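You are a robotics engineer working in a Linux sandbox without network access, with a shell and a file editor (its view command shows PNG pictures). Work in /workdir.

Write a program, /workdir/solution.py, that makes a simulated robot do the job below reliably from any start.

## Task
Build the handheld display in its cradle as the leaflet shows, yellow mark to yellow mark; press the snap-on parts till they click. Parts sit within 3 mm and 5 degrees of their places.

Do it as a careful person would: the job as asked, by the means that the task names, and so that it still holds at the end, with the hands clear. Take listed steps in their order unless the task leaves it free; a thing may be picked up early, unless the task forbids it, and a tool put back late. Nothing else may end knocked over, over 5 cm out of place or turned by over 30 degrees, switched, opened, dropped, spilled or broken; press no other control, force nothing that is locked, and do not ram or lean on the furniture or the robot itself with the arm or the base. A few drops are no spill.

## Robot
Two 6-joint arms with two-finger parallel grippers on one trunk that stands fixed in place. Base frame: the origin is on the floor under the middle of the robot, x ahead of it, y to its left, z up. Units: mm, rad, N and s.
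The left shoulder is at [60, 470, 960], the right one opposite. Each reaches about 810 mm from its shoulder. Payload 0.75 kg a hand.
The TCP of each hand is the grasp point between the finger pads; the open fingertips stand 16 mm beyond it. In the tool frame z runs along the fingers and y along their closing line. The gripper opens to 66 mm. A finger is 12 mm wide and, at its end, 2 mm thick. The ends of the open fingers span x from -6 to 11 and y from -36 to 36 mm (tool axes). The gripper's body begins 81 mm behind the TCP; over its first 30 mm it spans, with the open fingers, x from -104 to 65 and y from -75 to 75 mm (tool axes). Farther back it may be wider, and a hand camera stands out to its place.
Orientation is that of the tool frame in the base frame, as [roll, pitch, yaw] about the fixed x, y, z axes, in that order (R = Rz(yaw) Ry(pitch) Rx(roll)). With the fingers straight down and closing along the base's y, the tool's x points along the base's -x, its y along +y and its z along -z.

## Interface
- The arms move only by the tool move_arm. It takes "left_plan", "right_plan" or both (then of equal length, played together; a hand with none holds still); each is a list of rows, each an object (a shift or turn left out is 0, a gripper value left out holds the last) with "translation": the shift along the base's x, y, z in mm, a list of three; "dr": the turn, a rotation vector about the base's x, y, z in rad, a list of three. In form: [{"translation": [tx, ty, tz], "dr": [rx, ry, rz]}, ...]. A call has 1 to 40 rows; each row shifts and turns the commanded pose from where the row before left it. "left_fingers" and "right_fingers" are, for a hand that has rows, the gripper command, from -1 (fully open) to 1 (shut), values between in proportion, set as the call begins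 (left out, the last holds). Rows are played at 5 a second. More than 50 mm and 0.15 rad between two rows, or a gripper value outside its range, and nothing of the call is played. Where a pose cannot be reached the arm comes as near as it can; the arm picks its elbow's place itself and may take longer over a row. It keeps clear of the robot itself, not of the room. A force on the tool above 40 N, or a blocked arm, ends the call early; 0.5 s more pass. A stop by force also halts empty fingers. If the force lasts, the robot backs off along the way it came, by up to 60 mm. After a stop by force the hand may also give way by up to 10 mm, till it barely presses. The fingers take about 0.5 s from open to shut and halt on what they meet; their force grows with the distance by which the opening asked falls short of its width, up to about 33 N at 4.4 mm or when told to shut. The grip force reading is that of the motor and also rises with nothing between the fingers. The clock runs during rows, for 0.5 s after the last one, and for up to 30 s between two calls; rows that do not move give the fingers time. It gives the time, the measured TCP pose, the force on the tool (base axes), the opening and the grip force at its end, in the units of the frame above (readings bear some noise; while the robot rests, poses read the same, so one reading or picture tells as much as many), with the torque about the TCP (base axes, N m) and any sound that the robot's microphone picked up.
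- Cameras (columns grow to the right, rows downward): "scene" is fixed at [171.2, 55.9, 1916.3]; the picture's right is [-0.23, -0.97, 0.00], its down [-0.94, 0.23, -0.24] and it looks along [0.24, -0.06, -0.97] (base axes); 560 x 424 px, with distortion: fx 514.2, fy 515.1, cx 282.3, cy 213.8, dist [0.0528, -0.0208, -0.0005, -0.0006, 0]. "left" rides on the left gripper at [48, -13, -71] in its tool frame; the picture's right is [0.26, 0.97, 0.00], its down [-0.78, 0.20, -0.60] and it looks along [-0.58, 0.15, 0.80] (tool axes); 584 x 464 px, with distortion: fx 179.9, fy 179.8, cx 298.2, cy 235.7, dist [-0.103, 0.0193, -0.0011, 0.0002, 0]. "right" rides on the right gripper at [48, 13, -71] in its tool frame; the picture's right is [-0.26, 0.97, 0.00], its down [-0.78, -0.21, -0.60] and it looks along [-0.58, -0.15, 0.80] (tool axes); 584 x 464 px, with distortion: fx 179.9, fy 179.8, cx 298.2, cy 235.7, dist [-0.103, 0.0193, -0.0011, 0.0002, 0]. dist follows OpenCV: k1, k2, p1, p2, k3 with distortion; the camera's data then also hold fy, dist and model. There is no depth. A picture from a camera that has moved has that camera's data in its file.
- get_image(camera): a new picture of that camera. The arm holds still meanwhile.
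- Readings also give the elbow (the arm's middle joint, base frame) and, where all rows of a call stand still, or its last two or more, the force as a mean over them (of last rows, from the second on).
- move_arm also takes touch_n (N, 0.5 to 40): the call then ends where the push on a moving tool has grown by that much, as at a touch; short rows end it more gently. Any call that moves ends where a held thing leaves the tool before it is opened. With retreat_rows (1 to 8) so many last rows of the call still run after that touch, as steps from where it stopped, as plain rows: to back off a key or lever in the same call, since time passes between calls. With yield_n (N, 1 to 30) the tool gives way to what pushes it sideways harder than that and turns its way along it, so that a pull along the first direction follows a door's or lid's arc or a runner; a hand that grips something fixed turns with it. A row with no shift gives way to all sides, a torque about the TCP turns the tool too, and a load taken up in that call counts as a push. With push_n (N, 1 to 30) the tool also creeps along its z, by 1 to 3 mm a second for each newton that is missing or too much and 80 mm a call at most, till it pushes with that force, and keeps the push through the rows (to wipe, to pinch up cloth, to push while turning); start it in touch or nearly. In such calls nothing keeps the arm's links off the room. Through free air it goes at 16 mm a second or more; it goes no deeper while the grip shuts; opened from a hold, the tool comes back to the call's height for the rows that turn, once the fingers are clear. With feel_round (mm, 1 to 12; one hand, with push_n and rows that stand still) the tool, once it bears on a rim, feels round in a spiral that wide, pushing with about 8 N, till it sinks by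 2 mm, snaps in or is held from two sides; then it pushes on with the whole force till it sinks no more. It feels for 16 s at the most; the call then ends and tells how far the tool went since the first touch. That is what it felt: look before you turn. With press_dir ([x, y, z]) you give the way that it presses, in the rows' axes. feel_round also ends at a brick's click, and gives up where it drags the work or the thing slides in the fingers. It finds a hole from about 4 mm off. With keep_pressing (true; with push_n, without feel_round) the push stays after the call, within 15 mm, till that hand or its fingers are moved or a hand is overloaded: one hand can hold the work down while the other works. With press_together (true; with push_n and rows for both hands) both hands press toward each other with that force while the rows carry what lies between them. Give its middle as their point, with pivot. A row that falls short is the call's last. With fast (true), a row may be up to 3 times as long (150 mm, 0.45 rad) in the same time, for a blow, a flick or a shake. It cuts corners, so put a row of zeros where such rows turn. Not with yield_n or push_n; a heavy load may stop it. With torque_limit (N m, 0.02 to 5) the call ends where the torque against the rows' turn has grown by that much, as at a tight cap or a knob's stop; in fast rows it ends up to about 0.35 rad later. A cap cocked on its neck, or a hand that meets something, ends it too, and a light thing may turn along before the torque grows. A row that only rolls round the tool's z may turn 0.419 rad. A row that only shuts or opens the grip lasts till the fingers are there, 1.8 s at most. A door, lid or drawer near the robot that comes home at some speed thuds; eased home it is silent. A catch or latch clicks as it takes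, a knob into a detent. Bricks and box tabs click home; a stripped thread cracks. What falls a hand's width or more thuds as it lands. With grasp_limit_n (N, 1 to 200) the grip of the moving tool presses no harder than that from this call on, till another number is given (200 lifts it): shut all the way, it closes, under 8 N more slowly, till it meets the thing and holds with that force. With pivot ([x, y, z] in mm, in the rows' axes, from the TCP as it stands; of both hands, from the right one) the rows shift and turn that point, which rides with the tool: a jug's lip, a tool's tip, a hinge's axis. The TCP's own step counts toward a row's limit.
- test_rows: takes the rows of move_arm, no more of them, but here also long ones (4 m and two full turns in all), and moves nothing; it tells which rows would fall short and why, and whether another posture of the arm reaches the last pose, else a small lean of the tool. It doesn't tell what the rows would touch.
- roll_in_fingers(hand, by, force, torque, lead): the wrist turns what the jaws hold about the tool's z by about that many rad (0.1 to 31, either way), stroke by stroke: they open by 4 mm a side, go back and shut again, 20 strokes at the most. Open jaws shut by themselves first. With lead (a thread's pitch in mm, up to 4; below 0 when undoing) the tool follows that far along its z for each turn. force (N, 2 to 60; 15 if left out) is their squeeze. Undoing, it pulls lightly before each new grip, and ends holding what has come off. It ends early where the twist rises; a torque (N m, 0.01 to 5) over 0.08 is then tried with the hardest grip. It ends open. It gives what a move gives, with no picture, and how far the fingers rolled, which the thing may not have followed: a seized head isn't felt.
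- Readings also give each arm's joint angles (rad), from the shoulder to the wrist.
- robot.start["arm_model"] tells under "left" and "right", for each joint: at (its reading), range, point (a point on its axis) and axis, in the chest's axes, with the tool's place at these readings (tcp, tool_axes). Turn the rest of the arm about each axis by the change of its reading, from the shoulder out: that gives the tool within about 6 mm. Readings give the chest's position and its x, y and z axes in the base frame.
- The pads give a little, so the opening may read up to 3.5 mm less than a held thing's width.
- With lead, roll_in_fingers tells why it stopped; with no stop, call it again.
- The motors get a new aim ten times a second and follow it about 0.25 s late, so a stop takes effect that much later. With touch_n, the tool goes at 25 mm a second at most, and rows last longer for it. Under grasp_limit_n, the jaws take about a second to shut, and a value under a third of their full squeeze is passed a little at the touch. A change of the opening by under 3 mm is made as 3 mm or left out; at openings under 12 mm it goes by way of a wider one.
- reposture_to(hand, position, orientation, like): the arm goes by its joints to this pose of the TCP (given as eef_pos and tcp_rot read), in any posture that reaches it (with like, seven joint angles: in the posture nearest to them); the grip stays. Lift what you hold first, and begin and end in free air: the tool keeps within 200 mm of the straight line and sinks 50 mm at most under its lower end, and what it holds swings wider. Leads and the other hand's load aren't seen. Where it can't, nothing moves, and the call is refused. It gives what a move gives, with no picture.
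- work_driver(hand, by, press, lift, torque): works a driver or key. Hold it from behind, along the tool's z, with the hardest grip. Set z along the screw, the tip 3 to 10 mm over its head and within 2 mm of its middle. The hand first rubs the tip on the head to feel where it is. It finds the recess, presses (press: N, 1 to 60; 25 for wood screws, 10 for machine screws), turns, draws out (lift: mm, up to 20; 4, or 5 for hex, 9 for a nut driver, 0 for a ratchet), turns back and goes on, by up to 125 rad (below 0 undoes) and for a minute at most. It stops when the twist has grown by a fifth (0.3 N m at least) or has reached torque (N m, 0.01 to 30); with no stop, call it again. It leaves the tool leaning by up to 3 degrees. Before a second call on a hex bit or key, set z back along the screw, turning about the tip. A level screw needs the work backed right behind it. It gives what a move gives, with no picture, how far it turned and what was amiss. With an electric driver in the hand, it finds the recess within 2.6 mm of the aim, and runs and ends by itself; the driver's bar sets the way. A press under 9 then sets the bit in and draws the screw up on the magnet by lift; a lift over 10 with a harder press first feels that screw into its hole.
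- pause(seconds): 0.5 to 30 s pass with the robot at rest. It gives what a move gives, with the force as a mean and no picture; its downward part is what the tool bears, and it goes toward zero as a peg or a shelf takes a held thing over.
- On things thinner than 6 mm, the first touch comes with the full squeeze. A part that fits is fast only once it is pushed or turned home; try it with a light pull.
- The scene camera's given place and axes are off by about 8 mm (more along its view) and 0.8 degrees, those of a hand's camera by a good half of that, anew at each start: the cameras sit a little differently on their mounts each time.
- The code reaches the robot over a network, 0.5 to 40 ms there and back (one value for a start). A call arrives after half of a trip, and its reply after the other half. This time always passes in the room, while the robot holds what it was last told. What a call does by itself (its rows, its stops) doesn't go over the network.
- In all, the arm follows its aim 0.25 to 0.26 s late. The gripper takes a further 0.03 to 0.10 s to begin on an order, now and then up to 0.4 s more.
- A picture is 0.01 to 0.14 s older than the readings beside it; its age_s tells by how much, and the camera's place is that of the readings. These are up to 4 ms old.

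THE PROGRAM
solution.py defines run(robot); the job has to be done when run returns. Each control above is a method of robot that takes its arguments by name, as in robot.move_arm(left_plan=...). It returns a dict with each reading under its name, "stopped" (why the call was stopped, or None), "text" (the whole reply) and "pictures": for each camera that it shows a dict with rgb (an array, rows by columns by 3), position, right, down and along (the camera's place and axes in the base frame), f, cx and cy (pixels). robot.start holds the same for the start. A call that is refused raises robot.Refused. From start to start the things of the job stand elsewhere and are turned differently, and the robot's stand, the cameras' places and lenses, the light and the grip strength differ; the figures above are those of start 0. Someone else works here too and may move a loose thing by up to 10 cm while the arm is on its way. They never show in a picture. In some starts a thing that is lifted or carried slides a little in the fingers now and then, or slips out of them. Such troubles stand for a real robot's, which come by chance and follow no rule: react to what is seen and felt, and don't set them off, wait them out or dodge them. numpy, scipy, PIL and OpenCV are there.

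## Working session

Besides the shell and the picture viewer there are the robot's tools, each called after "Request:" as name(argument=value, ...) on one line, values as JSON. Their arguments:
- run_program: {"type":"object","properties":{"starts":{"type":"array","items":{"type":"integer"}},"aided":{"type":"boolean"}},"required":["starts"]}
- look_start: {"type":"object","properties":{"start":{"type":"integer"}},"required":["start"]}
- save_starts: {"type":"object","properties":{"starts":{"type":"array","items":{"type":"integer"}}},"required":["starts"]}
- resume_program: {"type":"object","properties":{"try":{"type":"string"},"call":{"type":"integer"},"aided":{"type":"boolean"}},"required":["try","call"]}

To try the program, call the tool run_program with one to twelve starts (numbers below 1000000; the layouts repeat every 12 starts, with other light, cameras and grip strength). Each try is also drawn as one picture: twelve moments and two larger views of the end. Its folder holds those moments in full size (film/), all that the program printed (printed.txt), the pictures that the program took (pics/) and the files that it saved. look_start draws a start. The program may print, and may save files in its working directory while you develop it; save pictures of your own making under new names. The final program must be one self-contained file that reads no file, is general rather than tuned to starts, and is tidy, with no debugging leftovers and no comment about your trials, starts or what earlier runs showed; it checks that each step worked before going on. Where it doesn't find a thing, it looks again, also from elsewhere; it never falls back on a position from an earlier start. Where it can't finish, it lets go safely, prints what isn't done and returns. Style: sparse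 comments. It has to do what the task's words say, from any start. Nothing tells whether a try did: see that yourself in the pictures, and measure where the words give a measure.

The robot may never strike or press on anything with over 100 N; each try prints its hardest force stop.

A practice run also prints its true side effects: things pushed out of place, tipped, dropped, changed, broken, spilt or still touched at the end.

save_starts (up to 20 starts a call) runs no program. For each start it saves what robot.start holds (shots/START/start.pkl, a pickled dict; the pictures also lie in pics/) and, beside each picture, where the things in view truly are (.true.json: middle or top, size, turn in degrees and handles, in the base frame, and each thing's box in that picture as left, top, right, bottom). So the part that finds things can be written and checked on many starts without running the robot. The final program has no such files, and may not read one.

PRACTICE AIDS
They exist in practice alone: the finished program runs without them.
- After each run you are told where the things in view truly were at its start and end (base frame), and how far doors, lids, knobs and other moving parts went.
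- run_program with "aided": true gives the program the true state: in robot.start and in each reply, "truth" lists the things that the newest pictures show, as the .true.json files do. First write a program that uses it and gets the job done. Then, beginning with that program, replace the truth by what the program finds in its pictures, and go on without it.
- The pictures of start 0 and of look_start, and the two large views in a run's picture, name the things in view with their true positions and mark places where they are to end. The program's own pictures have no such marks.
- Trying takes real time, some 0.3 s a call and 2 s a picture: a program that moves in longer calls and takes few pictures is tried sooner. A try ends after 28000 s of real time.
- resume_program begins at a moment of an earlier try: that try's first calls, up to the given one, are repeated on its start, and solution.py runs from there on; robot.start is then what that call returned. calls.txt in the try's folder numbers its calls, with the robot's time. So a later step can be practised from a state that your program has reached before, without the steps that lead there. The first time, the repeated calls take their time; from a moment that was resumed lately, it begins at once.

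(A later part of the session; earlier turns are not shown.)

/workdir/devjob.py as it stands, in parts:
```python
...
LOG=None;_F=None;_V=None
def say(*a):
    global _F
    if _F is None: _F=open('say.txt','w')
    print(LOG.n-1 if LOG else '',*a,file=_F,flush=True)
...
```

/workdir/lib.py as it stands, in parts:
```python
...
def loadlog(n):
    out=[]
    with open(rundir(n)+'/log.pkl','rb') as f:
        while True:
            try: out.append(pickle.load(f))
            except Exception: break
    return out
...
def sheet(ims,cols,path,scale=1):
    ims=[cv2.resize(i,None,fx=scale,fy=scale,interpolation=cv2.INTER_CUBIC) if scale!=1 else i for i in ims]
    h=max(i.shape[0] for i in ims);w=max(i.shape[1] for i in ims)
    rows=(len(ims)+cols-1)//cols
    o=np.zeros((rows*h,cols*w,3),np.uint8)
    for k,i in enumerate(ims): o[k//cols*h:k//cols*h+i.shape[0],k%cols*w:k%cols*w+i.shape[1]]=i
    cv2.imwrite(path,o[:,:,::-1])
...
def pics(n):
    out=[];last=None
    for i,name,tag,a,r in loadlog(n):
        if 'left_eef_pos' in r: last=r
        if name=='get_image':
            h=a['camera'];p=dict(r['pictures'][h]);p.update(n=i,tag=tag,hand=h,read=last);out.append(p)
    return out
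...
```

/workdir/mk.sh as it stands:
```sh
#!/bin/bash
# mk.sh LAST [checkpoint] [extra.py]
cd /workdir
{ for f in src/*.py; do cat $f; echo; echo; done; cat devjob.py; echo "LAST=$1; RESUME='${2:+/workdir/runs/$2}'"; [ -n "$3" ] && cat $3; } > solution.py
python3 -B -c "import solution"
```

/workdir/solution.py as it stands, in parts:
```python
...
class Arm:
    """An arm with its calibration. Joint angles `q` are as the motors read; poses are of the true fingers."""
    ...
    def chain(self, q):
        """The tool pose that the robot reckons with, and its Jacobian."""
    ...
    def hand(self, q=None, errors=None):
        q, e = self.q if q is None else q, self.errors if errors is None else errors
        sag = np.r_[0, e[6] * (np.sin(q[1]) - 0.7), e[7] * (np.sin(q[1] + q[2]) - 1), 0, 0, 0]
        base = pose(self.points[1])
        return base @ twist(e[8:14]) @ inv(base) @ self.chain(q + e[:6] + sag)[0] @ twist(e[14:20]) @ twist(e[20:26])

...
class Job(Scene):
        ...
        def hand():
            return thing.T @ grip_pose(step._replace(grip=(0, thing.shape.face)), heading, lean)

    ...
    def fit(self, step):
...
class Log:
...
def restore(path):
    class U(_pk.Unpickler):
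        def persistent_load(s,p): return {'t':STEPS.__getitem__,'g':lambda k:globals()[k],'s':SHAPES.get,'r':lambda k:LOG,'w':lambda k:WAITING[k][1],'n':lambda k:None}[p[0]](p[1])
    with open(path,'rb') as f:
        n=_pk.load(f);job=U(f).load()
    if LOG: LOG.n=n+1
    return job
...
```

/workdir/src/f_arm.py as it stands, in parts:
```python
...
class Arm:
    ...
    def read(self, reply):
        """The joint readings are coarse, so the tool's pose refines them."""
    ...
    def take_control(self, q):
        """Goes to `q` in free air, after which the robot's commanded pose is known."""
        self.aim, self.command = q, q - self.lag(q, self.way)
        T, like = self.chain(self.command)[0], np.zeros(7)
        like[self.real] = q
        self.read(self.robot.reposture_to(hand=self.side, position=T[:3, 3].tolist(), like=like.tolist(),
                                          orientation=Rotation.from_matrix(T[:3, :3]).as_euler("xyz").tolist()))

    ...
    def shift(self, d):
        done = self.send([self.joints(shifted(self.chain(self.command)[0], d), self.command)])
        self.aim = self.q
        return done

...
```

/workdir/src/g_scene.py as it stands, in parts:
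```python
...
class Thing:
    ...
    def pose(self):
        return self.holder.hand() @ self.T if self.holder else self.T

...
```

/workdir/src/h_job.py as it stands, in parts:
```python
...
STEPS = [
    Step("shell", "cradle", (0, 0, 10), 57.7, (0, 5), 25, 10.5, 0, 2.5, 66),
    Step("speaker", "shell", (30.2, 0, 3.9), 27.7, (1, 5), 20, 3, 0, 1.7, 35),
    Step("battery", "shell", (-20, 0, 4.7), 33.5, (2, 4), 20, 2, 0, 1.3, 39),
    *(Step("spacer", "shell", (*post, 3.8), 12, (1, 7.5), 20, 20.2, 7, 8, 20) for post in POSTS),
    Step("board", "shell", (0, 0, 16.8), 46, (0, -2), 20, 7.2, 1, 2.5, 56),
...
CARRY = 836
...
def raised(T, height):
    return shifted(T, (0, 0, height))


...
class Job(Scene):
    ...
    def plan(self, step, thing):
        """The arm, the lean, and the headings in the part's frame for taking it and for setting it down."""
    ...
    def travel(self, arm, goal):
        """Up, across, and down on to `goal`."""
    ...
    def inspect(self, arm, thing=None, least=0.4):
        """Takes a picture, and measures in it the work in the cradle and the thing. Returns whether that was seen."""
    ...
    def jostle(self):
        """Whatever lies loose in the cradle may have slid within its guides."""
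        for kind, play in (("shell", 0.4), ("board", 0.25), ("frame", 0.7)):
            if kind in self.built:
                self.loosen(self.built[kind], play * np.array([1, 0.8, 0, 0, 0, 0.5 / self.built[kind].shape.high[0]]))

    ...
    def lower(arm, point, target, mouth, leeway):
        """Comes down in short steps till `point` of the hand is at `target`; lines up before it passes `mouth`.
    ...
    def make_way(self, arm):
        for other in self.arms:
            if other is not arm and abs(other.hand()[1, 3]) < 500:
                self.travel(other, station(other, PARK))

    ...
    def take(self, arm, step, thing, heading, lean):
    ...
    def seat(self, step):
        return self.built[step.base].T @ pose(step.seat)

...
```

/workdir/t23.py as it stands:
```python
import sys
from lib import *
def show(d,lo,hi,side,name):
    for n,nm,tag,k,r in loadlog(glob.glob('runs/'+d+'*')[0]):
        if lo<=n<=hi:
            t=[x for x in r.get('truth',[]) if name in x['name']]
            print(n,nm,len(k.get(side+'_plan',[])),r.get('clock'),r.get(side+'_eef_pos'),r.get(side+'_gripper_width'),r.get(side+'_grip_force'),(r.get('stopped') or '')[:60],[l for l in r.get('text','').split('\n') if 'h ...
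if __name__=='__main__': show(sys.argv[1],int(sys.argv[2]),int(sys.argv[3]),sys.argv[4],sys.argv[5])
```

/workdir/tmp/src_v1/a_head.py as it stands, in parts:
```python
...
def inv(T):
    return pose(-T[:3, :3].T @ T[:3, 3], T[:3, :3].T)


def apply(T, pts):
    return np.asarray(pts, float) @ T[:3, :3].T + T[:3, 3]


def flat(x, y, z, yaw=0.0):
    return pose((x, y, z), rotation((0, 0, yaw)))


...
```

View /workdir/tmp/a.png

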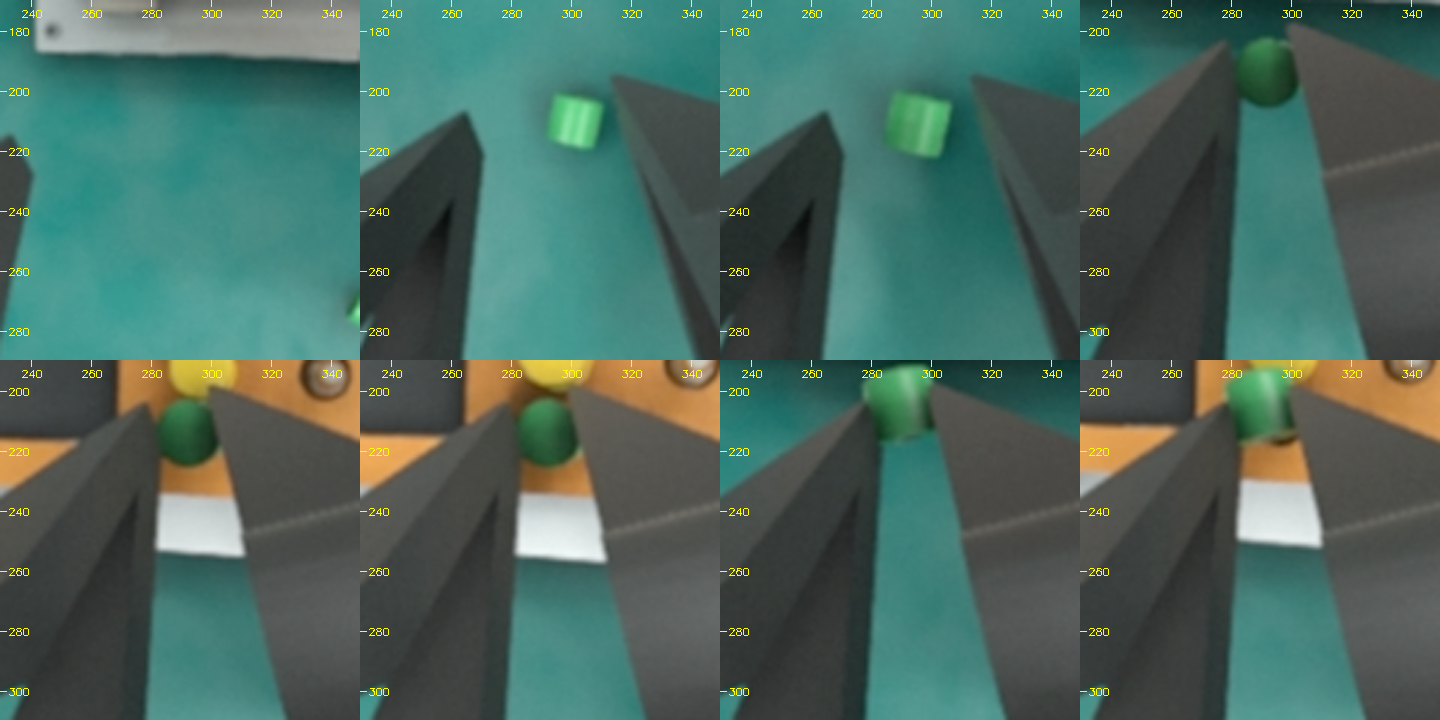

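```bash
cd /workdir && grep CHECKP runs/024_start113/say.txt | tr '\n' ' '; grep CHECKP runs/024_start115/say.txt | tr '\n' ' '; cat > exp11.py <<'E'
def truth(word):
    return [(t['name'],t['centre'],t.get('yaw'),t.get('tilt')) for t in LOG.last.get('truth',[]) if any(w in t['name'] for w in word)]
def tail(r):
    return [l for l in r['text'].split('\n') if not l.startswith(('left_','right_','chest','truth'))][:6]
def main(job,first):
    step=STEPS[first];thing=next(t for t in job.things if t.kind==step.kind and not t.parent)
    arm,lean,taking,putting=job.plan(step,thing);job.make_way(arm)
    if thing.period<=np.pi:
        turn=taking-putting*bool(thing.period);thing.T,taking=thing.T@flat(0,0,0,turn),taking-turn
    job.take(arm,step,thing,taking,lean);turn=putting-taking
    goal=lambda h:raised(job.seat(step)@flat(0,0,0,turn)@inv(thing.T),h)
    job.travel(arm,pose((*apply(job.built["cradle"].T,(0,-85,0))[:2],CARRY),goal(0)[:3,:3]));job.inspect(arm,thing)
    for off,opts in OFFS:
        job.travel(arm,goal(step.mouth+10));job.jostle();job.inspect(arm,thing,0.6)
        target=job.seat(step)[:3,3]+np.r_[off,0]
        left=job.lower(arm,thing.T[:3,3],target,step.mouth,0.6)
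        say('LEFT',left,truth(WORDS))
        r=LOG.move_arm(**{arm.side+'_plan':[{}]*3},press_dir=[0,0,-1],**opts);arm.read(r)
        say('FELT',off,opts,tail(r),thing.pose()[:3,3]-job.seat(step)[:3,3],arm.force,truth(WORDS))
        arm.command=arm.aim=arm.q
        arm.shift(np.array([0,0,0.01]));say('  still',thing.pose()[:3,3]-job.seat(step)[:3,3],arm.force)
        arm.shift(np.array([0,0,8]));arm.shift(np.array([0,0,15]));say('  up',thing.pose()[:3,3]-job.seat(step)[:3,3],arm.force,arm.opening,truth(WORDS))
        arm.take_control(arm.q)
WORDS=['red','cover']
OFFS=[((2,0),dict(push_n=5,feel_round=4)),((0,2),dict(push_n=5,feel_round=4)),((-1.5,-1.5),dict(push_n=5,feel_round=3)),((0,-2.5),dict(push_n=5,feel_round=4)),((-2,0),dict(push_n=3))]
E
./mk.sh 18 024_start113/cp_14.pkl exp11.py
```

```text
46 CHECKPOINT 0 89 CHECKPOINT 1 129 CHECKPOINT 2 182 CHECKPOINT 3 223 CHECKPOINT 4 271 CHECKPOINT 5 312 CHECKPOINT 6 358 CHECKPOINT 7 404 CHECKPOINT 8 447 CHECKPOINT 9 497 CHECKPOINT 10 538 CHECKPOINT 11 577 CHECKPOINT 12 616 CHECKPOINT 12p 639 CHECKPOINT 13 683 CHECKPOINT 13p 705 CHECKPOINT 14 752 CHECKPOINT 14p 775 CHECKPOINT 15 820 CHECKPOINT 15p 841 CHECKPOINT 16 880 CHECKPOINT 16p 903 CHECKPOINT 17 933 CHECKPOINT 17p 958 CHECKPOINT 18 46 CHECKPOINT 0 118 CHECKPOINT 1 
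```

Request:
resume_program(try="024_start113", call=705, aided=true)

```text
start 113: the program ran to its end; ended at 1048 s after 89 calls; force stops 1, the hardest at 40 N; side effects: unit red key is still touched; picture: runs/025_start113/film.png
truly, at the start (base frame, mm): back shell middle [443.0, -231.0, 752.0], turned -78.0 degrees; round speaker middle [434.0, -431.0, 745.0], turned -93.0 degrees; white spacer middle [614.0, -255.0, 752.0], turned -74.0 degrees; white spacer middle [628.0, -305.0, 752.0], turned -74.0 degrees; white spacer middle [643.0, -355.0, 752.0], turned -74.0 degrees; white spacer middle [658.0, -405.0, 752.0], turned -74.0 degrees; circuit board middle [350.0, 302.0, 771.0], turned -88.0 degrees; light guide middle [436.0, 343.0, 758.0], turned -93.0 degrees; diffuser middle [435.0, 251.0, 757.0], turned -90.0 degrees; black screen middle [434.0, 159.0, 758.0], turned -87.0 degrees; battery middle [329.0, -398.0, 745.0], turned -119.0 degrees; backlight frame middle [349.0, 157.0, 763.0], turned -90.0 degrees; steel bezel middle [520.0, 250.0, 756.0], turned -90.0 degrees; front cover middle [535.0, -235.0, 751.0], turned -88.0 degrees; red key cap middle [662.0, -241.0, 752.0], turned -74.0 degrees; yellow key cap middle [676.0, -291.0, 752.0], turned -74.0 degrees
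truly, at the end (base frame, mm): back shell middle [498.0, -16.0, 769.0], turned -91.0 degrees; round speaker middle [497.0, -45.0, 768.0], turned -49.0 degrees; circuit board middle [496.0, -15.0, 788.0], turned -92.0 degrees; light guide middle [497.0, 5.0, 782.0], turned -89.0 degrees; diffuser middle [497.0, 6.0, 784.0], turned -89.0 degrees; black screen middle [496.0, 6.0, 785.0], turned -89.0 degrees; battery middle [498.0, 4.0, 766.0], turned -91.0 degrees; backlight frame middle [497.0, 5.0, 781.0], turned -89.0 degrees; steel bezel middle [497.0, 5.0, 785.0], turned -89.0 degrees; front cover middle [497.0, -15.0, 782.0], turned -91.0 degrees; red key cap middle [511.0, -41.0, 802.0], turned -54.0 degrees; yellow key cap middle [674.0, -291.0, 752.0], turned -74.0 degrees; green key cap middle [688.0, -341.0, 752.0], turned -74.0 degrees; black wheel cap middle [702.0, -391.0, 754.0], turned -74.0 degrees; display leaflet middle [787.0, 53.0, 873.0], turned -81.0 degrees; panel holder middle [435.0, 251.0, 748.0], turned -90.0 degrees
```

```bash
cd /workdir && grep -v "see\|nudge" runs/025_start113/say.txt | cut -c1-900
```

```text
716   gripped 11.8 17.1 [-12.2  -3.4   3.3]
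732 LEFT 6.198938588137025 [('front cover', [500.0, -10.0, 775.0], -90.0, 0), ('red key cap', [518.0, -35.0, 799.0], -59.0, 1)]
733    TEXT ['heard: snap']
733 FELT (2, 0) {'push_n': 5, 'feel_round': 4} ['clock: 973.1', "right joints allow a turn about the tool's z of: [0.349, -5.585]", 'the right tool went since the first touch: [-3.1, -3.3, -6.3]', 'heard: snap', 'stops so far: 1, the hardest at 40 N', 'stopped in row 3 (right hand): it sank and bears again, or is held from two sides; the commanded pose is now the measured one'] [ 0.6 -0.6  0.2] [-3.5 -2.5  0.9] [('front cover', [500.0, -10.0, 775.0], -90.0, 0), ('red key cap', [516.0, -38.0, 793.0], -56.0, 2)]
734   still [ 0.6 -0.6  0.3] [-2.9 -2.2  0. ]
736   up [-2.9 -2.6  4.7] [ 2.1  1.5 -4.7] 11.8 [('front cover', [498.0, -11.0, 779.0], -90.0, 4), ('red key cap', [512.0, -40.0, 797.0], -56.0, 4)]
741 LEFT -0.021281331831460193 [('front cover', [499.0, -10.0, 775.0], -90.0, 0), ('red key cap', [515.0, -38.0, 793.0], -57.0, 2)]
742 FELT (0, 2) {'push_n': 5, 'feel_round': 4} ['clock: 996.9', "right joints allow a turn about the tool's z of: [0.349, -5.585]", 'the right tool went since the first touch: [1.8, 2.3, -0.9]', 'stops so far: 1, the hardest at 40 N'] [ 2.2  2.5 -1. ] [8.9 7.2 6.8] [('front cover', [501.0, -9.0, 775.0], -90.0, 0), ('red key cap', [516.0, -36.0, 793.0], -54.0, 1)]
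743   still [ 2.1  2.5 -1. ] [8.2 6.5 7.3]
745   up [-1.8 -1.4  2.2] [ 5.9  6.2 -3.6] 11.8 [('front cover', [498.0, -11.0, 778.0], -90.0, 3), ('red key cap', [513.0, -39.0, 796.0], -54.0, 3)]
758 LEFT 5.520424966141263 [('front cover', [499.0, -13.0, 780.0], -91.0, 3), ('red key cap', [514.0, -40.0, 799.0], -55.0, 4)]
759 FELT (-1.5, -1.5) {'push_n': 5, 'feel_round': 3} ['clock: 1013.4', "right joints allow a turn about the tool's z of: [0.349, -5.585]", 'the right tool went since the first touch: [0.5, 1.2, -6.3]', 'stops so far: 1, the hardest at 40 N', 'stopped in row 3 (right hand): it sank and bears again, or is held from two sides; the commanded pose is now the measured one'] [ 1.6  2.  -0.9] [-3.4 -1.7  0.6] [('front cover', [500.0, -10.0, 775.0], -90.0, 0), ('red key cap', [515.0, -36.0, 793.0], -55.0, 1)]
760   still [ 1.6  2.  -0.8] [-2.7 -1.2  0.5]
762   up [-0.9 -1.1  3.3] [ 5.8  5.8 -6.3] 11.7 [('front cover', [498.0, -11.0, 778.0], -90.0, 4), ('red key cap', [513.0, -39.0, 797.0], -55.0, 3)]
772 LEFT 4.932016414211148 [('front cover', [500.0, -14.0, 780.0], -90.0, 3), ('red key cap', [516.0, -39.0, 799.0], -54.0, 4)]
773 FELT (0, -2.5) {'push_n': 5, 'feel_round': 4} ['clock: 1031.5', "right joints allow a turn about the tool's z of: [0.349, -5.585]", 'the right tool went since the first touch: [0.4, 3.6, -6.1]', 'stops so far: 1, the hardest at 40 N', 'stopped in row 3 (right hand): it sank and bears again, or is held from two sides; the commanded pose is now the measured one'] [ 2.4  2.9 -0.9] [-4.1 -4.6  1.9] [('front cover', [500.0, -9.0, 775.0], -90.0, 0), ('red key cap', [516.0, -35.0, 793.0], -54.0, 1)]
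774   still [ 2.4  2.8 -0.9] [2.3 2.  0.9]
776   up [-0.6 -0.4  1.6] [ 2.2  3.7 -5.9] 11.7 [('front cover', [499.0, -11.0, 777.0], -90.0, 2), ('red key cap', [514.0, -39.0, 795.0], -54.0, 2)]
789 LEFT 5.0694376638953145 [('front cover', [499.0, -12.0, 780.0], -91.0, 3), ('red key cap', [514.0, -38.0, 799.0], -54.0, 4)]
790 FELT (-2, 0) {'push_n': 3} ['clock: 1045.2', "right joints allow a turn about the tool's z of: [0.349, -5.585]", 'stops so far: 1, the hardest at 40 N'] [-0.3  1.5  5.2] [4.7 1.  4. ] [('front cover', [499.0, -12.0, 780.0], -91.0, 3), ('red key cap', [514.0, -38.0, 799.0], -54.0, 4)]
791   still [-0.4  1.5  5.2] [4.4 1.6 3.6]
793   up [-4.  -2.3  9.3] [10.5  5.7 -4.6] 11.8 [('front cover', [497.0, -15.0, 782.0], -91.0, 6), ('red key cap', [510.0, -41.0, 803.0], -54.0, 4)]
```

```bash
cd /workdir && for r in 112 113 114; do echo == $r; grep -A1 "TEXT\|CHECKPOINT .*p" runs/024_start$r/say.txt | grep -v "see\|^--" | cut -c1-100; done; grep -B12 -A8 "heard: snap, snap" runs/024_start114/say.txt | cut -c1-120
```

```text
== 112
591 CHECKPOINT 12p
608    TEXT ['heard: snap']
608    press 24 [-0.6  0.1 -3.3] F [ 8.3 -7.1 28. ]
663 CHECKPOINT 13p
677    TEXT ['heard: snap']
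677    press 12 [-0.5 -0.2 -1.9] F [ 7.2  6.2 17.7]
729 CHECKPOINT 14p
740    TEXT ['heard: snap']
740    nudge [1.5 1.6 6.3] F [9.4 6.5 7.4]
== 113
616 CHECKPOINT 12p
629    TEXT ['heard: snap']
629    press 12 [-0.3 -0.3 -2.3] F [-2.7  3.6 16.5]
632    TEXT ['heard: snap']
632    press 24 [-0.9  0.3 -3.6] F [ 8.9 -4.9 26.2]
683 CHECKPOINT 13p
698    TEXT ['heard: snap']
698    press 24 [-0.3 -0.9 -1.6] F [12.1  7.8 23.1]
752 CHECKPOINT 14p
764    TEXT ['heard: snap']
764    press 4 [ 0.4  0.3 -1.4] F [ 2.1  1.5 10.8]
820 CHECKPOINT 15p
830    TEXT ['heard: snap']
830    press 4 [-0.3 -0.5 -0.7] F [ 4.7  5.1 10.9]
880 CHECKPOINT 16p
892    TEXT ['heard: snap']
892    press 4 [-0.3  0.1 -0.9] F [1.4 2.4 9.9]
933 CHECKPOINT 17p
== 114
580 CHECKPOINT 12p
594    TEXT ['heard: snap, snap']
594    press 20 [-1.   1.6 -2.2] F [ 5.1 -5.  18.7]
651 CHECKPOINT 13p
664    TEXT ['heard: snap']
664    press 20 [ 0.3 -1.  -1.2] F [ 8.8  7.6 18.3]
713 CHECKPOINT 14p
723    TEXT ['heard: snap']
723    press 4 [-0.5 -0.8 -1. ] F [10.4  9.2  9. ]
775 CHECKPOINT 15p
786    TEXT ['heard: snap']
786    press 12 [-0.7 -0.5 -7.1] F [-4.7 -5.   9.5]
866    TEXT ['heard: thud']
867 TROUBLE the green cap is not in the fingers
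583    nudge [-0.6 -1.1 16. ] F [-13.4  10.8   1.1]
584    nudge [ 0.1 -0.6 15.9] F [-7.1  6.4  2.1]
585    nudge [ 1.8 -0.5 15.3] F [0.2 0.  3.3]
586    nudge [-0.4  0.5 11.2] F [ 5.9 -4.1  1.2]
587    nudge [-0.7  0.6  7.7] F [-11.8  10.2   2. ]
588    nudge [ 0.7 -0.9  6.4] F [-12.6  11.1   3.4]
589    nudge [ 1.  -1.6  5.9] F [ 8.9 -4.4  8.1]
589   touch [1.8 1.  1.2]
590    press 4 [ 0.   0.  -0.2] F [ 0.5  0.1 10. ]
591    press 8 [-0.1  0.3 -0.4] F [ 2.2 -1.6 13.8]
592    press 12 [-0.1  0.4 -0.5] F [ 9.9 -6.2 16.4]
593    press 16 [-0.1  0.6 -0.5] F [13.3 -9.1 18.5]
594    TEXT ['heard: snap, snap']
594    press 20 [-1.   1.6 -2.2] F [ 5.1 -5.  18.7]
595    press 24 [-0.9  1.7 -2.5] F [ 15.9 -10.7  26.6]
596    press 28 [-0.9  1.8 -2.5] F [11.5 -7.7 27.5]
597    press 32 [-0.8  2.  -2.5] F [ 16.9 -13.1  33.4]
598    press 36 [-0.8  2.4 -2.8] F [13.6 -9.6 36.3]
599   pressed False [-0.4 -0.3 -0.9]
603      see cradle OK 0.82 n291 s1 [ 0.2 -0.  -0.4  0.2 -0.9 -0.2]
603      see shell OK 0.54 n110 s1 [-0.5  0.   0.2  0.3 -0.2  0. ]
```

```bash
cd /workdir && head -62 runs/024_start115/say.txt | cut -c1-120 | tail -42; python3 t23.py 024_start115 44 58 right shell | cut -c1-150; grep -v "see\|nudge" runs/024_start112/say.txt | head -20
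```

```text
46 light guide [533.6 368.5 757. ] 88 0.85 0.045
46 screen [535.9 184.3 757. ] -86 0.76 0.023
46 spacer [ 601.1 -286.   746. ] 0 0.76 -0.0
46 frame [451.  180.7 757. ] 90 0.73 -0.012
46 bezel [619.1 276.5 753. ] 91 0.73 0.01
46 spacer [ 605.3 -233.4  746. ] 0 0.71 0.003
46 speaker [ 478.1 -371.4  740. ] 0 0.71 0.043
46 spacer [ 598.4 -337.4  746. ] 0 0.69 0.001
46 spacer [ 595.8 -389.1  746. ] 0 0.64 0.003
46 battery [ 393.  -362.5  740. ] -64 0.61 0.22
46 cover [ 510.6 -225.5  740. ] -97 0.6 -0.218
46 board [449.2 325.7 757. ] -88 0.55 0.042
46 green cap [ 648.9 -340.6  746. ] 0 0.47 0.079
46 knob [ 645.7 -392.1  746. ] 0 0.47 0.034
46 shell [ 331.6 -221.8  740. ] -102 0.45 0.051
46 red cap [ 655.4 -236.6  746. ] 0 0.41 -0.238
46 CHECKPOINT 0
46 shell right [ 30. 180. 180.]
50      see shell OK 0.50 n455 s0 [-2.1 -0.6  0.3 -0.4 -0.4  2.8]
52      see shell OK 0.54 n466 s1 [ 0.2 -0.2 -0.2 -1.1 -3.3  1.5]
52    nudge [-1.3 -0.5 16.1] F [-4.2 -2.6  3.6]
53    nudge [ 1.8  1.1 14.3] F [-4.9 -2.7  3.4]
54    nudge [ 1.5  0.4 14. ] F [-3.3 -2.3  0.9]
55    nudge [ 1.  -0.2 13.6] F [-3.7 -1.6  0.3]
56    nudge [ 1.1 -0.3 13.6] F [-2.7 -2.9  0.5]
57    nudge [ 0.5  0.6 13.6] F [-1.9 -1.  -1.2]
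58    nudge [ 0.1  0.1 13.4] F [-1.2 -1.2 -2.1]
59    nudge [-0.3 -0.6 13.3] F [-1.3 -0.2 -2.7]
60    nudge [-0.2 -0.4 13.4] F [-1.9  0.2 -2.9]
61    nudge [-0.  -0.3 13.6] F [ 0.2 -0.8 -2.5]
62    nudge [ 0.9 -0.1 13.9] F [ 0.2 -0.2 -1.4]
63    nudge [-0.1  0.3 13.7] F [ 0.8 -0.9 -1.8]
64    nudge [-0.3  0.2 13.8] F [-1.4 -0.6 -3.6]
65    nudge [ 0.1 -0.2 13.9] F [ 1.   0.  -1.2]
66    nudge [ 0.2 -0.1 14. ] F [ 0.4  0.  -2.3]
67    nudge [ 0.  -0.8 13.9] F [-0.1  0.7 -2.9]
68    nudge [ 0.  -0.5 14. ] F [ 0.9 -0.3 -2.8]
69    nudge [-0.2 -0.1 14. ] F [-0.2 -0.7 -3.5]
70    nudge [-0.1  0.1 14.1] F [ 0.2  0.1 -3. ]
71    nudge [-0.  -0.  14.2] F [ 0.4  0.5 -4.5]
72    nudge [ 0.1  0.1 14.3] F [-0.3  1.4 -4. ]
73    nudge [ 0.2 -0.6 14.2] F [-1.3  1.  -3.6]
44 move_arm 7 159.3 [495.0, -477.0, 887.9] 65.9 0.1  [] [([341.0, -216.0, 752.0], -102.0, 0)]
45 get_image 0 None None None None  [] [([341.0, -216.0, 752.0], -102.0, 0)]
46 move_arm 7 167.2 [396.1, -518.2, 933.1] 65.9 0.1  [] [([341.0, -216.0, 752.0], -102.0, 0)]
47 move_arm 18 171.6 [344.8, -228.1, 841.0] 65.9 0.1  [] [([341.0, -216.0, 752.0], -102.0, 0)]
48 move_arm 8 173.7 [341.8, -230.7, 804.2] 65.9 0.1  [] [([341.0, -216.0, 752.0], -102.0, 0)]
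49 move_arm 3 174.8 [341.7, -230.7, 803.4] 65.9 0.1  [] [([341.0, -216.0, 752.0], -102.0, 0)]
50 get_image 0 None None None None  [] [([341.0, -216.0, 752.0], -102.0, 0)]
51 move_arm 6 176.8 [339.0, -231.6, 774.8] 65.9 0.0  [] [([341.0, -216.0, 752.0], -102.0, 0)]
52 get_image 0 None None None None  [] [([341.0, -216.0, 752.0], -102.0, 0)]
53 move_arm 1 177.7 [342.0, -230.0, 773.1] 65.9 0.0  [] [([341.0, -216.0, 752.0], -102.0, 0)]
54 move_arm 1 178.7 [341.9, -230.4, 772.9] 65.9 0.0  [] [([341.0, -216.0, 752.0], -102.0, 0)]
55 move_arm 1 179.4 [341.6, -230.9, 772.6] 65.9 0.0  [] [([341.0, -216.0, 752.0], -102.0, 0)]
56 move_arm 1 180.2 [341.7, -230.9, 772.7] 65.9 0.0  [] [([341.0, -216.0, 752.0], -102.0, 0)]
57 move_arm 1 180.9 [341.2, -229.9, 772.7] 65.9 0.1  [] [([341.0, -216.0, 752.0], -102.0, 0)]
58 move_arm 1 181.7 [340.9, -230.2, 772.6] 65.9 0.1  [] [([341.0, -216.0, 752.0], -102.0, 0)]
46 cradle [493.8  -9.4 740. ] -90 0 0
46 diffuser [554.6 299.9 757. ] 92 0.79 -0.01
46 frame [474.5 201.7 757. ] 92 0.67 -0.008
46 light guide [551.  390.2 757. ] 89 0.65 0.067
46 spacer [ 605.3 -278.3  746. ] 0 0.65 0.016
46 speaker [ 512.  -354.5  740. ] 0 0.65 0.048
46 spacer [ 605.6 -329.8  746. ] 0 0.62 0.02
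46 battery [ 378.  -391.3  740. ] -115 0.6 0.215
46 spacer [ 605.6 -225.4  746. ] 0 0.58 0.019
46 bezel [638.7 301.3 753. ] 92 0.57 0.012
46 spacer [ 606.  -381.5  746. ] 0 0.56 0.02
46 screen [558.8 208.3 757. ] -85 0.55 0.023
46 cover [ 536.  -229.8  740. ] -90 0.54 -0.185
46 knob [ 656.2 -381.7  746. ] 0 0.46 0.042
46 green cap [ 656.4 -330.   746. ] 0 0.44 0.084
46 shell [ 405.5 -209.   740. ] -75 0.43 0.062
46 red cap [ 655.6 -225.5  746. ] 0 0.37 -0.211
46 board [469.2 345.6 757. ] -86 0.33 0.06
46 CHECKPOINT 0
46 shell right [ 30. 180. 180.]
```

```bash
cd /workdir && python3 - <<'E'
from lib import *
np.set_printoptions(precision=1,suppress=True,linewidth=200)
for n,nm,tag,k,r in loadlog(glob.glob('runs/024_start115*')[0]):
    if (47<=n<=66 or 83<=n<=94) and nm=='move_arm':
        p=k['right_plan'];print(n,len(p),np.sum([x['translation'] for x in p],0),np.sum([x['dr'] for x in p],0)*1e3,np.array(r['right_joint angles'])[[0,1,3,4,5,6]]*1e3,r['right_eef_pos'],r['right_contact_force'])
E
```

```text
47 18 [ -50.   290.8 -102.8] [ 543.6   22.4 -192.3] [ 525.  148. 2328.  998.  408. 1470.] [344.8, -228.1, 841.0] [2.1, 0.3, 3.5]
48 8 [ -1.9  -3.2 -36.4] [-19.9   8.2   4.3] [ 525.  258. 2349. 1255.  353. 1194.] [341.8, -230.7, 804.2] [0.8, 0.7, 2.1]
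49 3 [0. 0. 0.] [0. 0. 0.] [ 525.  262. 2349. 1262.  351. 1189.] [341.7, -230.7, 803.4] [0.7, -0.2, 2.6]
51 6 [  1.6   1.8 -25.2] [-9.4  0.7  4.4] [ 532.  354. 2344. 1436.  328. 1000.] [339.0, -231.6, 774.8] [-4.2, -2.6, 3.6]
53 1 [ 3.   1.7 -1.8] [ 0. -0. -0.] [ 532.  367. 2332. 1435.  328. 1000.] [342.0, -230.0, 773.1] [-4.9, -2.7, 3.4]
54 1 [0.4 0.6 2.7] [ 0. -0. -0.] [ 532.  367. 2330. 1415.  326. 1019.] [341.9, -230.4, 772.9] [-3.3, -2.3, 0.9]
55 1 [-0.   0.5  1.7] [ 0. -0. -0.] [ 532.  367. 2330. 1400.  326. 1035.] [341.6, -230.9, 772.6] [-3.7, -1.6, 0.3]
56 1 [-0.   0.5  0.8] [ 0. -0. -0.] [ 532.  367. 2328. 1391.  326. 1047.] [341.7, -230.9, 772.7] [-2.7, -2.9, 0.5]
57 1 [-0.   0.4  0.9] [ 0. -0. -0.] [ 536.  367. 2328. 1386.  326. 1054.] [341.2, -229.9, 772.7] [-1.9, -1.0, -1.2]
58 1 [ 0.5 -0.5  0.8] [ 0. -0. -0.] [ 536.  367. 2327. 1374.  326. 1068.] [340.9, -230.2, 772.6] [-1.2, -1.2, -2.1]
59 1 [ 0.4 -0.3  0.3] [ 0. -0. -0.] [ 536.  365. 2327. 1363.  326. 1075.] [340.6, -230.8, 772.6] [-1.3, -0.2, -2.7]
60 1 [ 0.1 -0.3 -0.7] [-0.  0.  0.] [ 536.  365. 2327. 1363.  326. 1075.] [340.8, -230.6, 772.7] [-1.9, 0.2, -2.9]
61 1 [ 0.1  0.1 -0. ] [ 0. -0. -0.] [ 536.  365. 2327. 1363.  326. 1075.] [340.9, -230.5, 772.9] [0.2, -0.8, -2.5]
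62 1 [ 0.1 -0.   0. ] [ 0. -0. -0.] [ 534.  365. 2325. 1368.  326. 1070.] [341.8, -230.4, 773.1] [0.2, -0.2, -1.4]
63 1 [-0.9  1.7  1.7] [ 0. -0. -0.] [ 536.  365. 2325. 1361.  326. 1080.] [340.8, -229.9, 773.0] [0.8, -0.9, -1.8]
64 1 [ 0.8 -1.5 -0.1] [-0. -0. -0.] [ 536.  365. 2325. 1358.  326. 1082.] [340.7, -229.9, 773.1] [-1.4, -0.6, -3.6]
65 1 [ 0.1 -0.2 -0.6] [-0.  0.  0.] [ 534.  365. 2325. 1354.  328. 1082.] [341.1, -230.3, 773.2] [1.0, 0.0, -1.2]
66 1 [ 0.2 -0.1 -0.1] [-0.  0. -0.] [ 534.  365. 2325. 1354.  328. 1082.] [341.2, -230.2, 773.3] [0.4, 0.0, -2.3]
83 15 [ -3.7 -17.2 -84.5] [-25.9  -2.1 -15.4] [ 527.  260. 2347. 1248.  354. 1199.] [341.5, -230.1, 803.8] [1.5, 0.8, 2.4]
84 3 [0. 0. 0.] [0. 0. 0.] [ 527.  260. 2347. 1248.  354. 1199.] [341.2, -230.4, 803.5] [0.4, 0.3, 2.2]
86 6 [ -0.9   1.1 -26. ] [-11.1   4.2   9.9] [ 531.  351. 2347. 1445.  330.  988.] [339.2, -231.9, 776.0] [-2.5, -1.8, 2.8]
88 1 [-1.  -0.6 -3.9] [-0.  0.  0.] [ 531.  363. 2347. 1487.  325.  944.] [339.6, -232.1, 772.4] [-0.6, -0.6, 1.8]
89 1 [-0.2  0.  -3.2] [-0.  0.  0.] [ 532.  372. 2347. 1513.  323.  915.] [339.4, -231.8, 770.0] [0.5, -0.5, 3.0]
90 1 [ 0.5 -1.5 -2.8] [-0.  0.  0.] [ 532.  382. 2347. 1543.  325.  880.] [338.9, -232.1, 766.5] [-0.9, -0.1, 2.3]
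91 1 [-0.1 -0.4 -3.3] [-0.  0.  0.] [ 529.  393. 2347. 1573.  325.  845.] [339.5, -233.2, 763.8] [-0.5, 1.2, 1.7]
92 1 [-0.8  1.7 -2.8] [-0.  0.  0.] [ 529.  400. 2347. 1597.  323.  824.] [339.1, -233.0, 761.6] [-0.4, -0.7, 2.4]
93 1 [-0.4  0.2 -2.5] [-0.  0.  0.] [ 536.  412. 2347. 1630.  321.  794.] [338.2, -231.9, 758.4] [-1.3, -0.9, 3.3]
94 1 [ 0.6 -1.5 -0.8] [-0.  0.  0.] [ 534.  415. 2347. 1635.  321.  784.] [337.8, -232.5, 756.9] [-1.2, -0.8, 3.5]
```

```bash
cd /workdir && cat > t24.py <<'E'
import sys,runpy,os,types
from lib import *
d=glob.glob('/workdir/runs/'+sys.argv[1]+'*')[0];L=loadlog(d)
os.chdir('/workdir/tmp')
import importlib.util
sp=importlib.util.spec_from_file_location('sol',d+'/solution.py');S=importlib.util.module_from_spec(sp);sys.modules['sol']=S;sp.loader.exec_module(S)
class R:
    start=L[0][4];Refused=Exception;n=46
    def __getattr__(s,name):
        def call(**k):
            s.n+=1
            if s.n>60: sys.exit()
            return L[s.n][4]
        return call
S.LOG=S.Log(R());job=S.restore(d+'/cp_0.pkl')
nud=S.Arm.nudge
def n2(self,p,t,**k):
    T,J=self.chain(self.command)
    print(S.LOG.n,'miss',t-S.apply(self.hand(),p),'lag',(self.q-self.command)*1e3,'mid',self.middle*1e3,'free',(self.command+self.middle-self.q)*1e3,'permm z',np.linalg.inv(J)[:,2]*1e3)
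    return nud(self,p,t,**k)
S.Arm.nudge=n2
job.fit(S.STEPS[0])
E
python3 -B t24.py 024_start115
```

```text
53 miss [ 1.3  0.5 -2.8] lag [-2.6  8.8  7.  -4.6  4.3  7.7] mid [ 0.1 23.8  4.4 -2.1  0.5  4.9] free [ 2.7 15.  -2.5  2.5 -3.8 -2.8] permm z [ -0.   -3.5   0.1 -10.    0.4  10.6]
54 miss [-1.8 -1.1 -2.8] lag [-2.6  8.3  7.5 -2.8  3.8  5. ] mid [ 0.1 23.6  2.2 -3.7  0.5  4.9] free [ 2.7 15.3 -5.3 -0.9 -3.3 -0.1] permm z [-0.  -3.5  0.1 -9.9  0.4 10.4]
55 miss [-1.5 -0.4 -2.8] lag [-3.1 16.2  7.9  6.7  1.1 -8. ] mid [-0.2 23.6  1.3  0.2 -1.1 -0.2] free [ 2.9  7.4 -6.6 -6.4 -2.2  7.8] permm z [-0.  -3.4  0.1 -9.8  0.5 10.3]
56 miss [-1.   0.2 -2.8] lag [ -4.8  21.5   8.1   8.5   0.4 -11.7] mid [-1.1 23.6  1.3  3.1 -1.1 -4.5] free [ 3.7  2.1 -6.8 -5.4 -1.5  7.2] permm z [-0.  -3.4  0.1 -9.8  0.6 10.3]
57 miss [-1.1  0.3 -2.8] lag [ -6.1  23.7   7.4   6.9   0.7 -10.1] mid [-2.3 23.6  0.6  3.8 -1.1 -5.9] free [ 3.9 -0.2 -6.8 -3.2 -1.8  4.2] permm z [-0.  -3.4  0.  -9.8  0.6 10.3]
58 miss [-0.5 -0.6 -2.8] lag [ -4.1  26.6   6.9  11.6   0.2 -12.9] mid [-1.8 23.6  0.   6.4 -1.1 -8. ] free [ 2.2 -3.  -6.9 -5.2 -1.3  4.9] permm z [-0.  -3.4  0.  -9.8  0.7 10.3]
59 miss [-0.1 -0.1 -2.8] lag [-1.6 28.6  7.   9.1 -1.6 -7.2] mid [-1.8 23.6  0.   6.5 -1.1 -6.2] free [-0.2 -5.  -6.9 -2.6  0.5  1. ] permm z [-0.  -3.4  0.  -9.7  0.7 10.3]
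60 miss [ 0.3  0.6 -2.8] lag [-0.5 28.1  7.9  2.2 -2.6 -3.3] mid [-1.8 18.3  0.2  3.1 -1.1 -3.4] free [-1.3 -9.8 -7.7  0.9  1.6 -0. ] permm z [-0.  -3.4  0.  -9.7  0.7 10.2]
61 miss [ 0.2  0.4 -2.8] lag [ 0.7 25.9  7.1 -3.9 -2.4  4.9] mid [-1.8 18.3  0.2  0.9 -1.1 -0.6] free [-2.5 -7.5 -6.9  4.8  1.3 -5.5] permm z [-0.  -3.4  0.  -9.7  0.7 10.2]
```

```bash
cd /workdir && cat devtools.py; head -22 runs/024_start115/say.txt | cut -c1-100 | tail -4; python3 - <<'E'
from lib import *
ims=[]
for r in ('024_start112','024_start113','024_start115'):
    P=[p for p in pics(glob.glob('runs/'+r+'*')[0]) if p['n']<47 and p['hand']=='right'][-3:]
    ims+=[p['rgb'][20:330,50:530] for p in P]
sheet(ims,3,'tmp/a.png')
E
```

```text
from lib import *
import os
def load(*names,extra=''):
    g={}
    for n in names:
        f=glob.glob('/workdir/src/%s_*.py'%n)[0]
        exec(compile(open(f).read(),f,'exec'),g)
    return g
def overlay(view,fits,s=3,box=None,gamma=0.8,pad=25):
    pts=[(f.edges.view.project(f.edges.pts) if 0 else f.edges.uv,f.edges.normal,f.miss,f.agree) for f in fits if f.count>=5]
    A=np.vstack([p[0] for p in pts]) if pts else np.array([[0,0],[583,463]])
    if box is None: box=(*np.maximum(A.min(0)-pad,0).astype(int),*np.minimum(A.max(0)+pad,view.size).astype(int))
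    im=crop(view.rgb.astype(np.uint8),*box,s,gamma,0).copy()
    for uv,n,m,a in pts:
        for u,nn,mm,aa in zip(uv,n,m,a):
            p=((u-box[:2]+.5)*s-.5)
            cv2.circle(im,tuple((p*8).astype(int).tolist()),8,(0,255,0) if aa>.5 else (255,255,0) if aa>.25 else (255,0,255),-1,cv2.LINE_AA,3)
    return im
def render(G,view,scene,box=(0,0,584,464),s=1):
    xs=box[0]+(np.arange(int((box[2]-box[0])*s))+.5)/s-.5; ys=box[1]+(np.arange(int((box[3]-box[1])*s))+.5)/s-.5
    uv=np.stack(np.meshgrid(xs,ys),-1)
    d,c,o=G['cast'](scene,view.T[:3,3],view.rays(uv).reshape(-1,3))
    return c.reshape(len(ys),len(xs),3).clip(0,255).astype(np.uint8)
def rectify(G,view,T,z,x0,x1,y0,y1,s=6,gamma=0.8,grid=10):
    xs=np.arange(x0,x1,1/s);ys=np.arange(y1,y0,-1/s)
    X,Y=np.meshgrid(xs,ys);P=G['apply'](T,np.stack([X,Y,np.full(X.shape,z)],-1))
    uv=view.project(P).astype(np.float32)
    im=cv2.remap(view.rgb,uv,None,cv2.INTER_CUBIC).clip(0,255)
    im=(255*(im/255)**gamma).astype(np.uint8)
    for x in range(int(np.ceil(x0/grid))*grid,int(x1)+1,grid):
        for y in range(int(np.ceil(y0/grid))*grid,int(y1)+1,grid): cv2.circle(im,(int(round((x-x0)*s)),int(round((y1-y)*s))),1,(255,0,255),-1)
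        cv2.putText(im,str(x),(int((x-x0)*s)-8,10),0,.35,(255,255,0))
    for y in range(int(np.ceil(y0/grid))*grid,int(y1)+1,grid): cv2.putText(im,str(y),(0,int((y1-y)*s)+4),0,.35,(255,255,0))
    return im
def dimfit(G,build,D,free,obs,iters=4,prior=1.5,first=(4,2,1,1),verbose=True):
    """obs: dicts with view, frame, spread, key, arg; build(D,arg)->[(shape,T in frame)]; obs with equal key share frame"""
    D=dict(D);D0=dict(D);inv=G['inv']
    for o in obs: o.setdefault('frame0',o['frame'].copy())
    for it in range(iters):
        cache={}
        def B(name,arg):
            k=(name,repr(arg))
            if k not in cache: cache[k]=build(D if name is None else dict(D,**{name:D[name]+1e-3}),arg)
            return cache[k]
        acc={}
        for o in obs:
            arg=o.get('arg');grp=B(None,arg)
            fresh='fit' not in o
            f=G['Fit'](o['view'],[(s,o['frame']@T) for s,T in grp],o['frame'],o['spread'] if fresh else np.minimum(o['spread'],[1,1,1,.01,.01,.01]),o.get('others',()),first if fresh else (1,1))
            o['fit']=f
            if f.count<10 or f.score<o.get('min',0.25): continue
            o['frame']=f.frame
            e=f.edges;J=e.jacobian(f.frame);Jp=np.zeros((len(J),len(free)))
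            def px(g):
                P=np.zeros((len(J),3))
                for i,(s,T) in enumerate(g):
                    k=e.source[:,0]==i
                    if len(s.pts)!=len(grp[i][0].pts): return None
                    P[k]=G['apply'](f.frame@T,s.pts[e.source[k,1]])
                return (o['view'].project(P)*e.normal).sum(1)
            p0=px(grp)
            for j,n in enumerate(free):
                p=px(B(n,arg))
                if p is not None and np.abs(p-p0).max()<0.1: Jp[:,j]=(p-p0)/1e-3
            A=np.c_[J,Jp];w=f.used*0.5
            r=f.miss+J@G['untwist'](inv(o['frame0'])@f.frame)
            a=acc.setdefault(o.get('key',id(o)),[np.diag(np.r_[1/np.array(o['spread'])**2,np.zeros(len(free))]),0])
            a[0]=a[0]+(A.T*w)@A;a[1]=a[1]+(A.T*w)@r
        H=np.eye(len(free))/prior**2;b=np.array([D0[n]-D[n] for n in free])/prior**2
        for Hk,bk in acc.values():
            S=Hk[6:,:6]@np.linalg.inv(Hk[:6,:6]);H=H+Hk[6:,6:]-S@Hk[:6,6:];b=b+bk[6:]-S@bk[:6]
        d=np.linalg.solve(H,b) if free else [];sd=np.sqrt(np.diag(np.linalg.inv(H))) if free else []
        for n,x in zip(free,d): D[n]+=float(np.clip(x,-1.5,1.5))
        if verbose and it in(0,iters-1): print('scores',' '.join('%.2f'%o['fit'].score for o in obs))
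    print(', '.join('%s=%.2f(%.2f)'%(n,D[n],s) for n,s in zip(free,sd)))
    return D
46 cradle [492.8 -15.7 740. ] -90 0 0
46 diffuser [534.7 276.  757. ] 90 0.88 -0.003
46 light guide [533.6 368.5 757. ] 88 0.85 0.045
46 screen [535.9 184.3 757. ] -86 0.76 0.023
```

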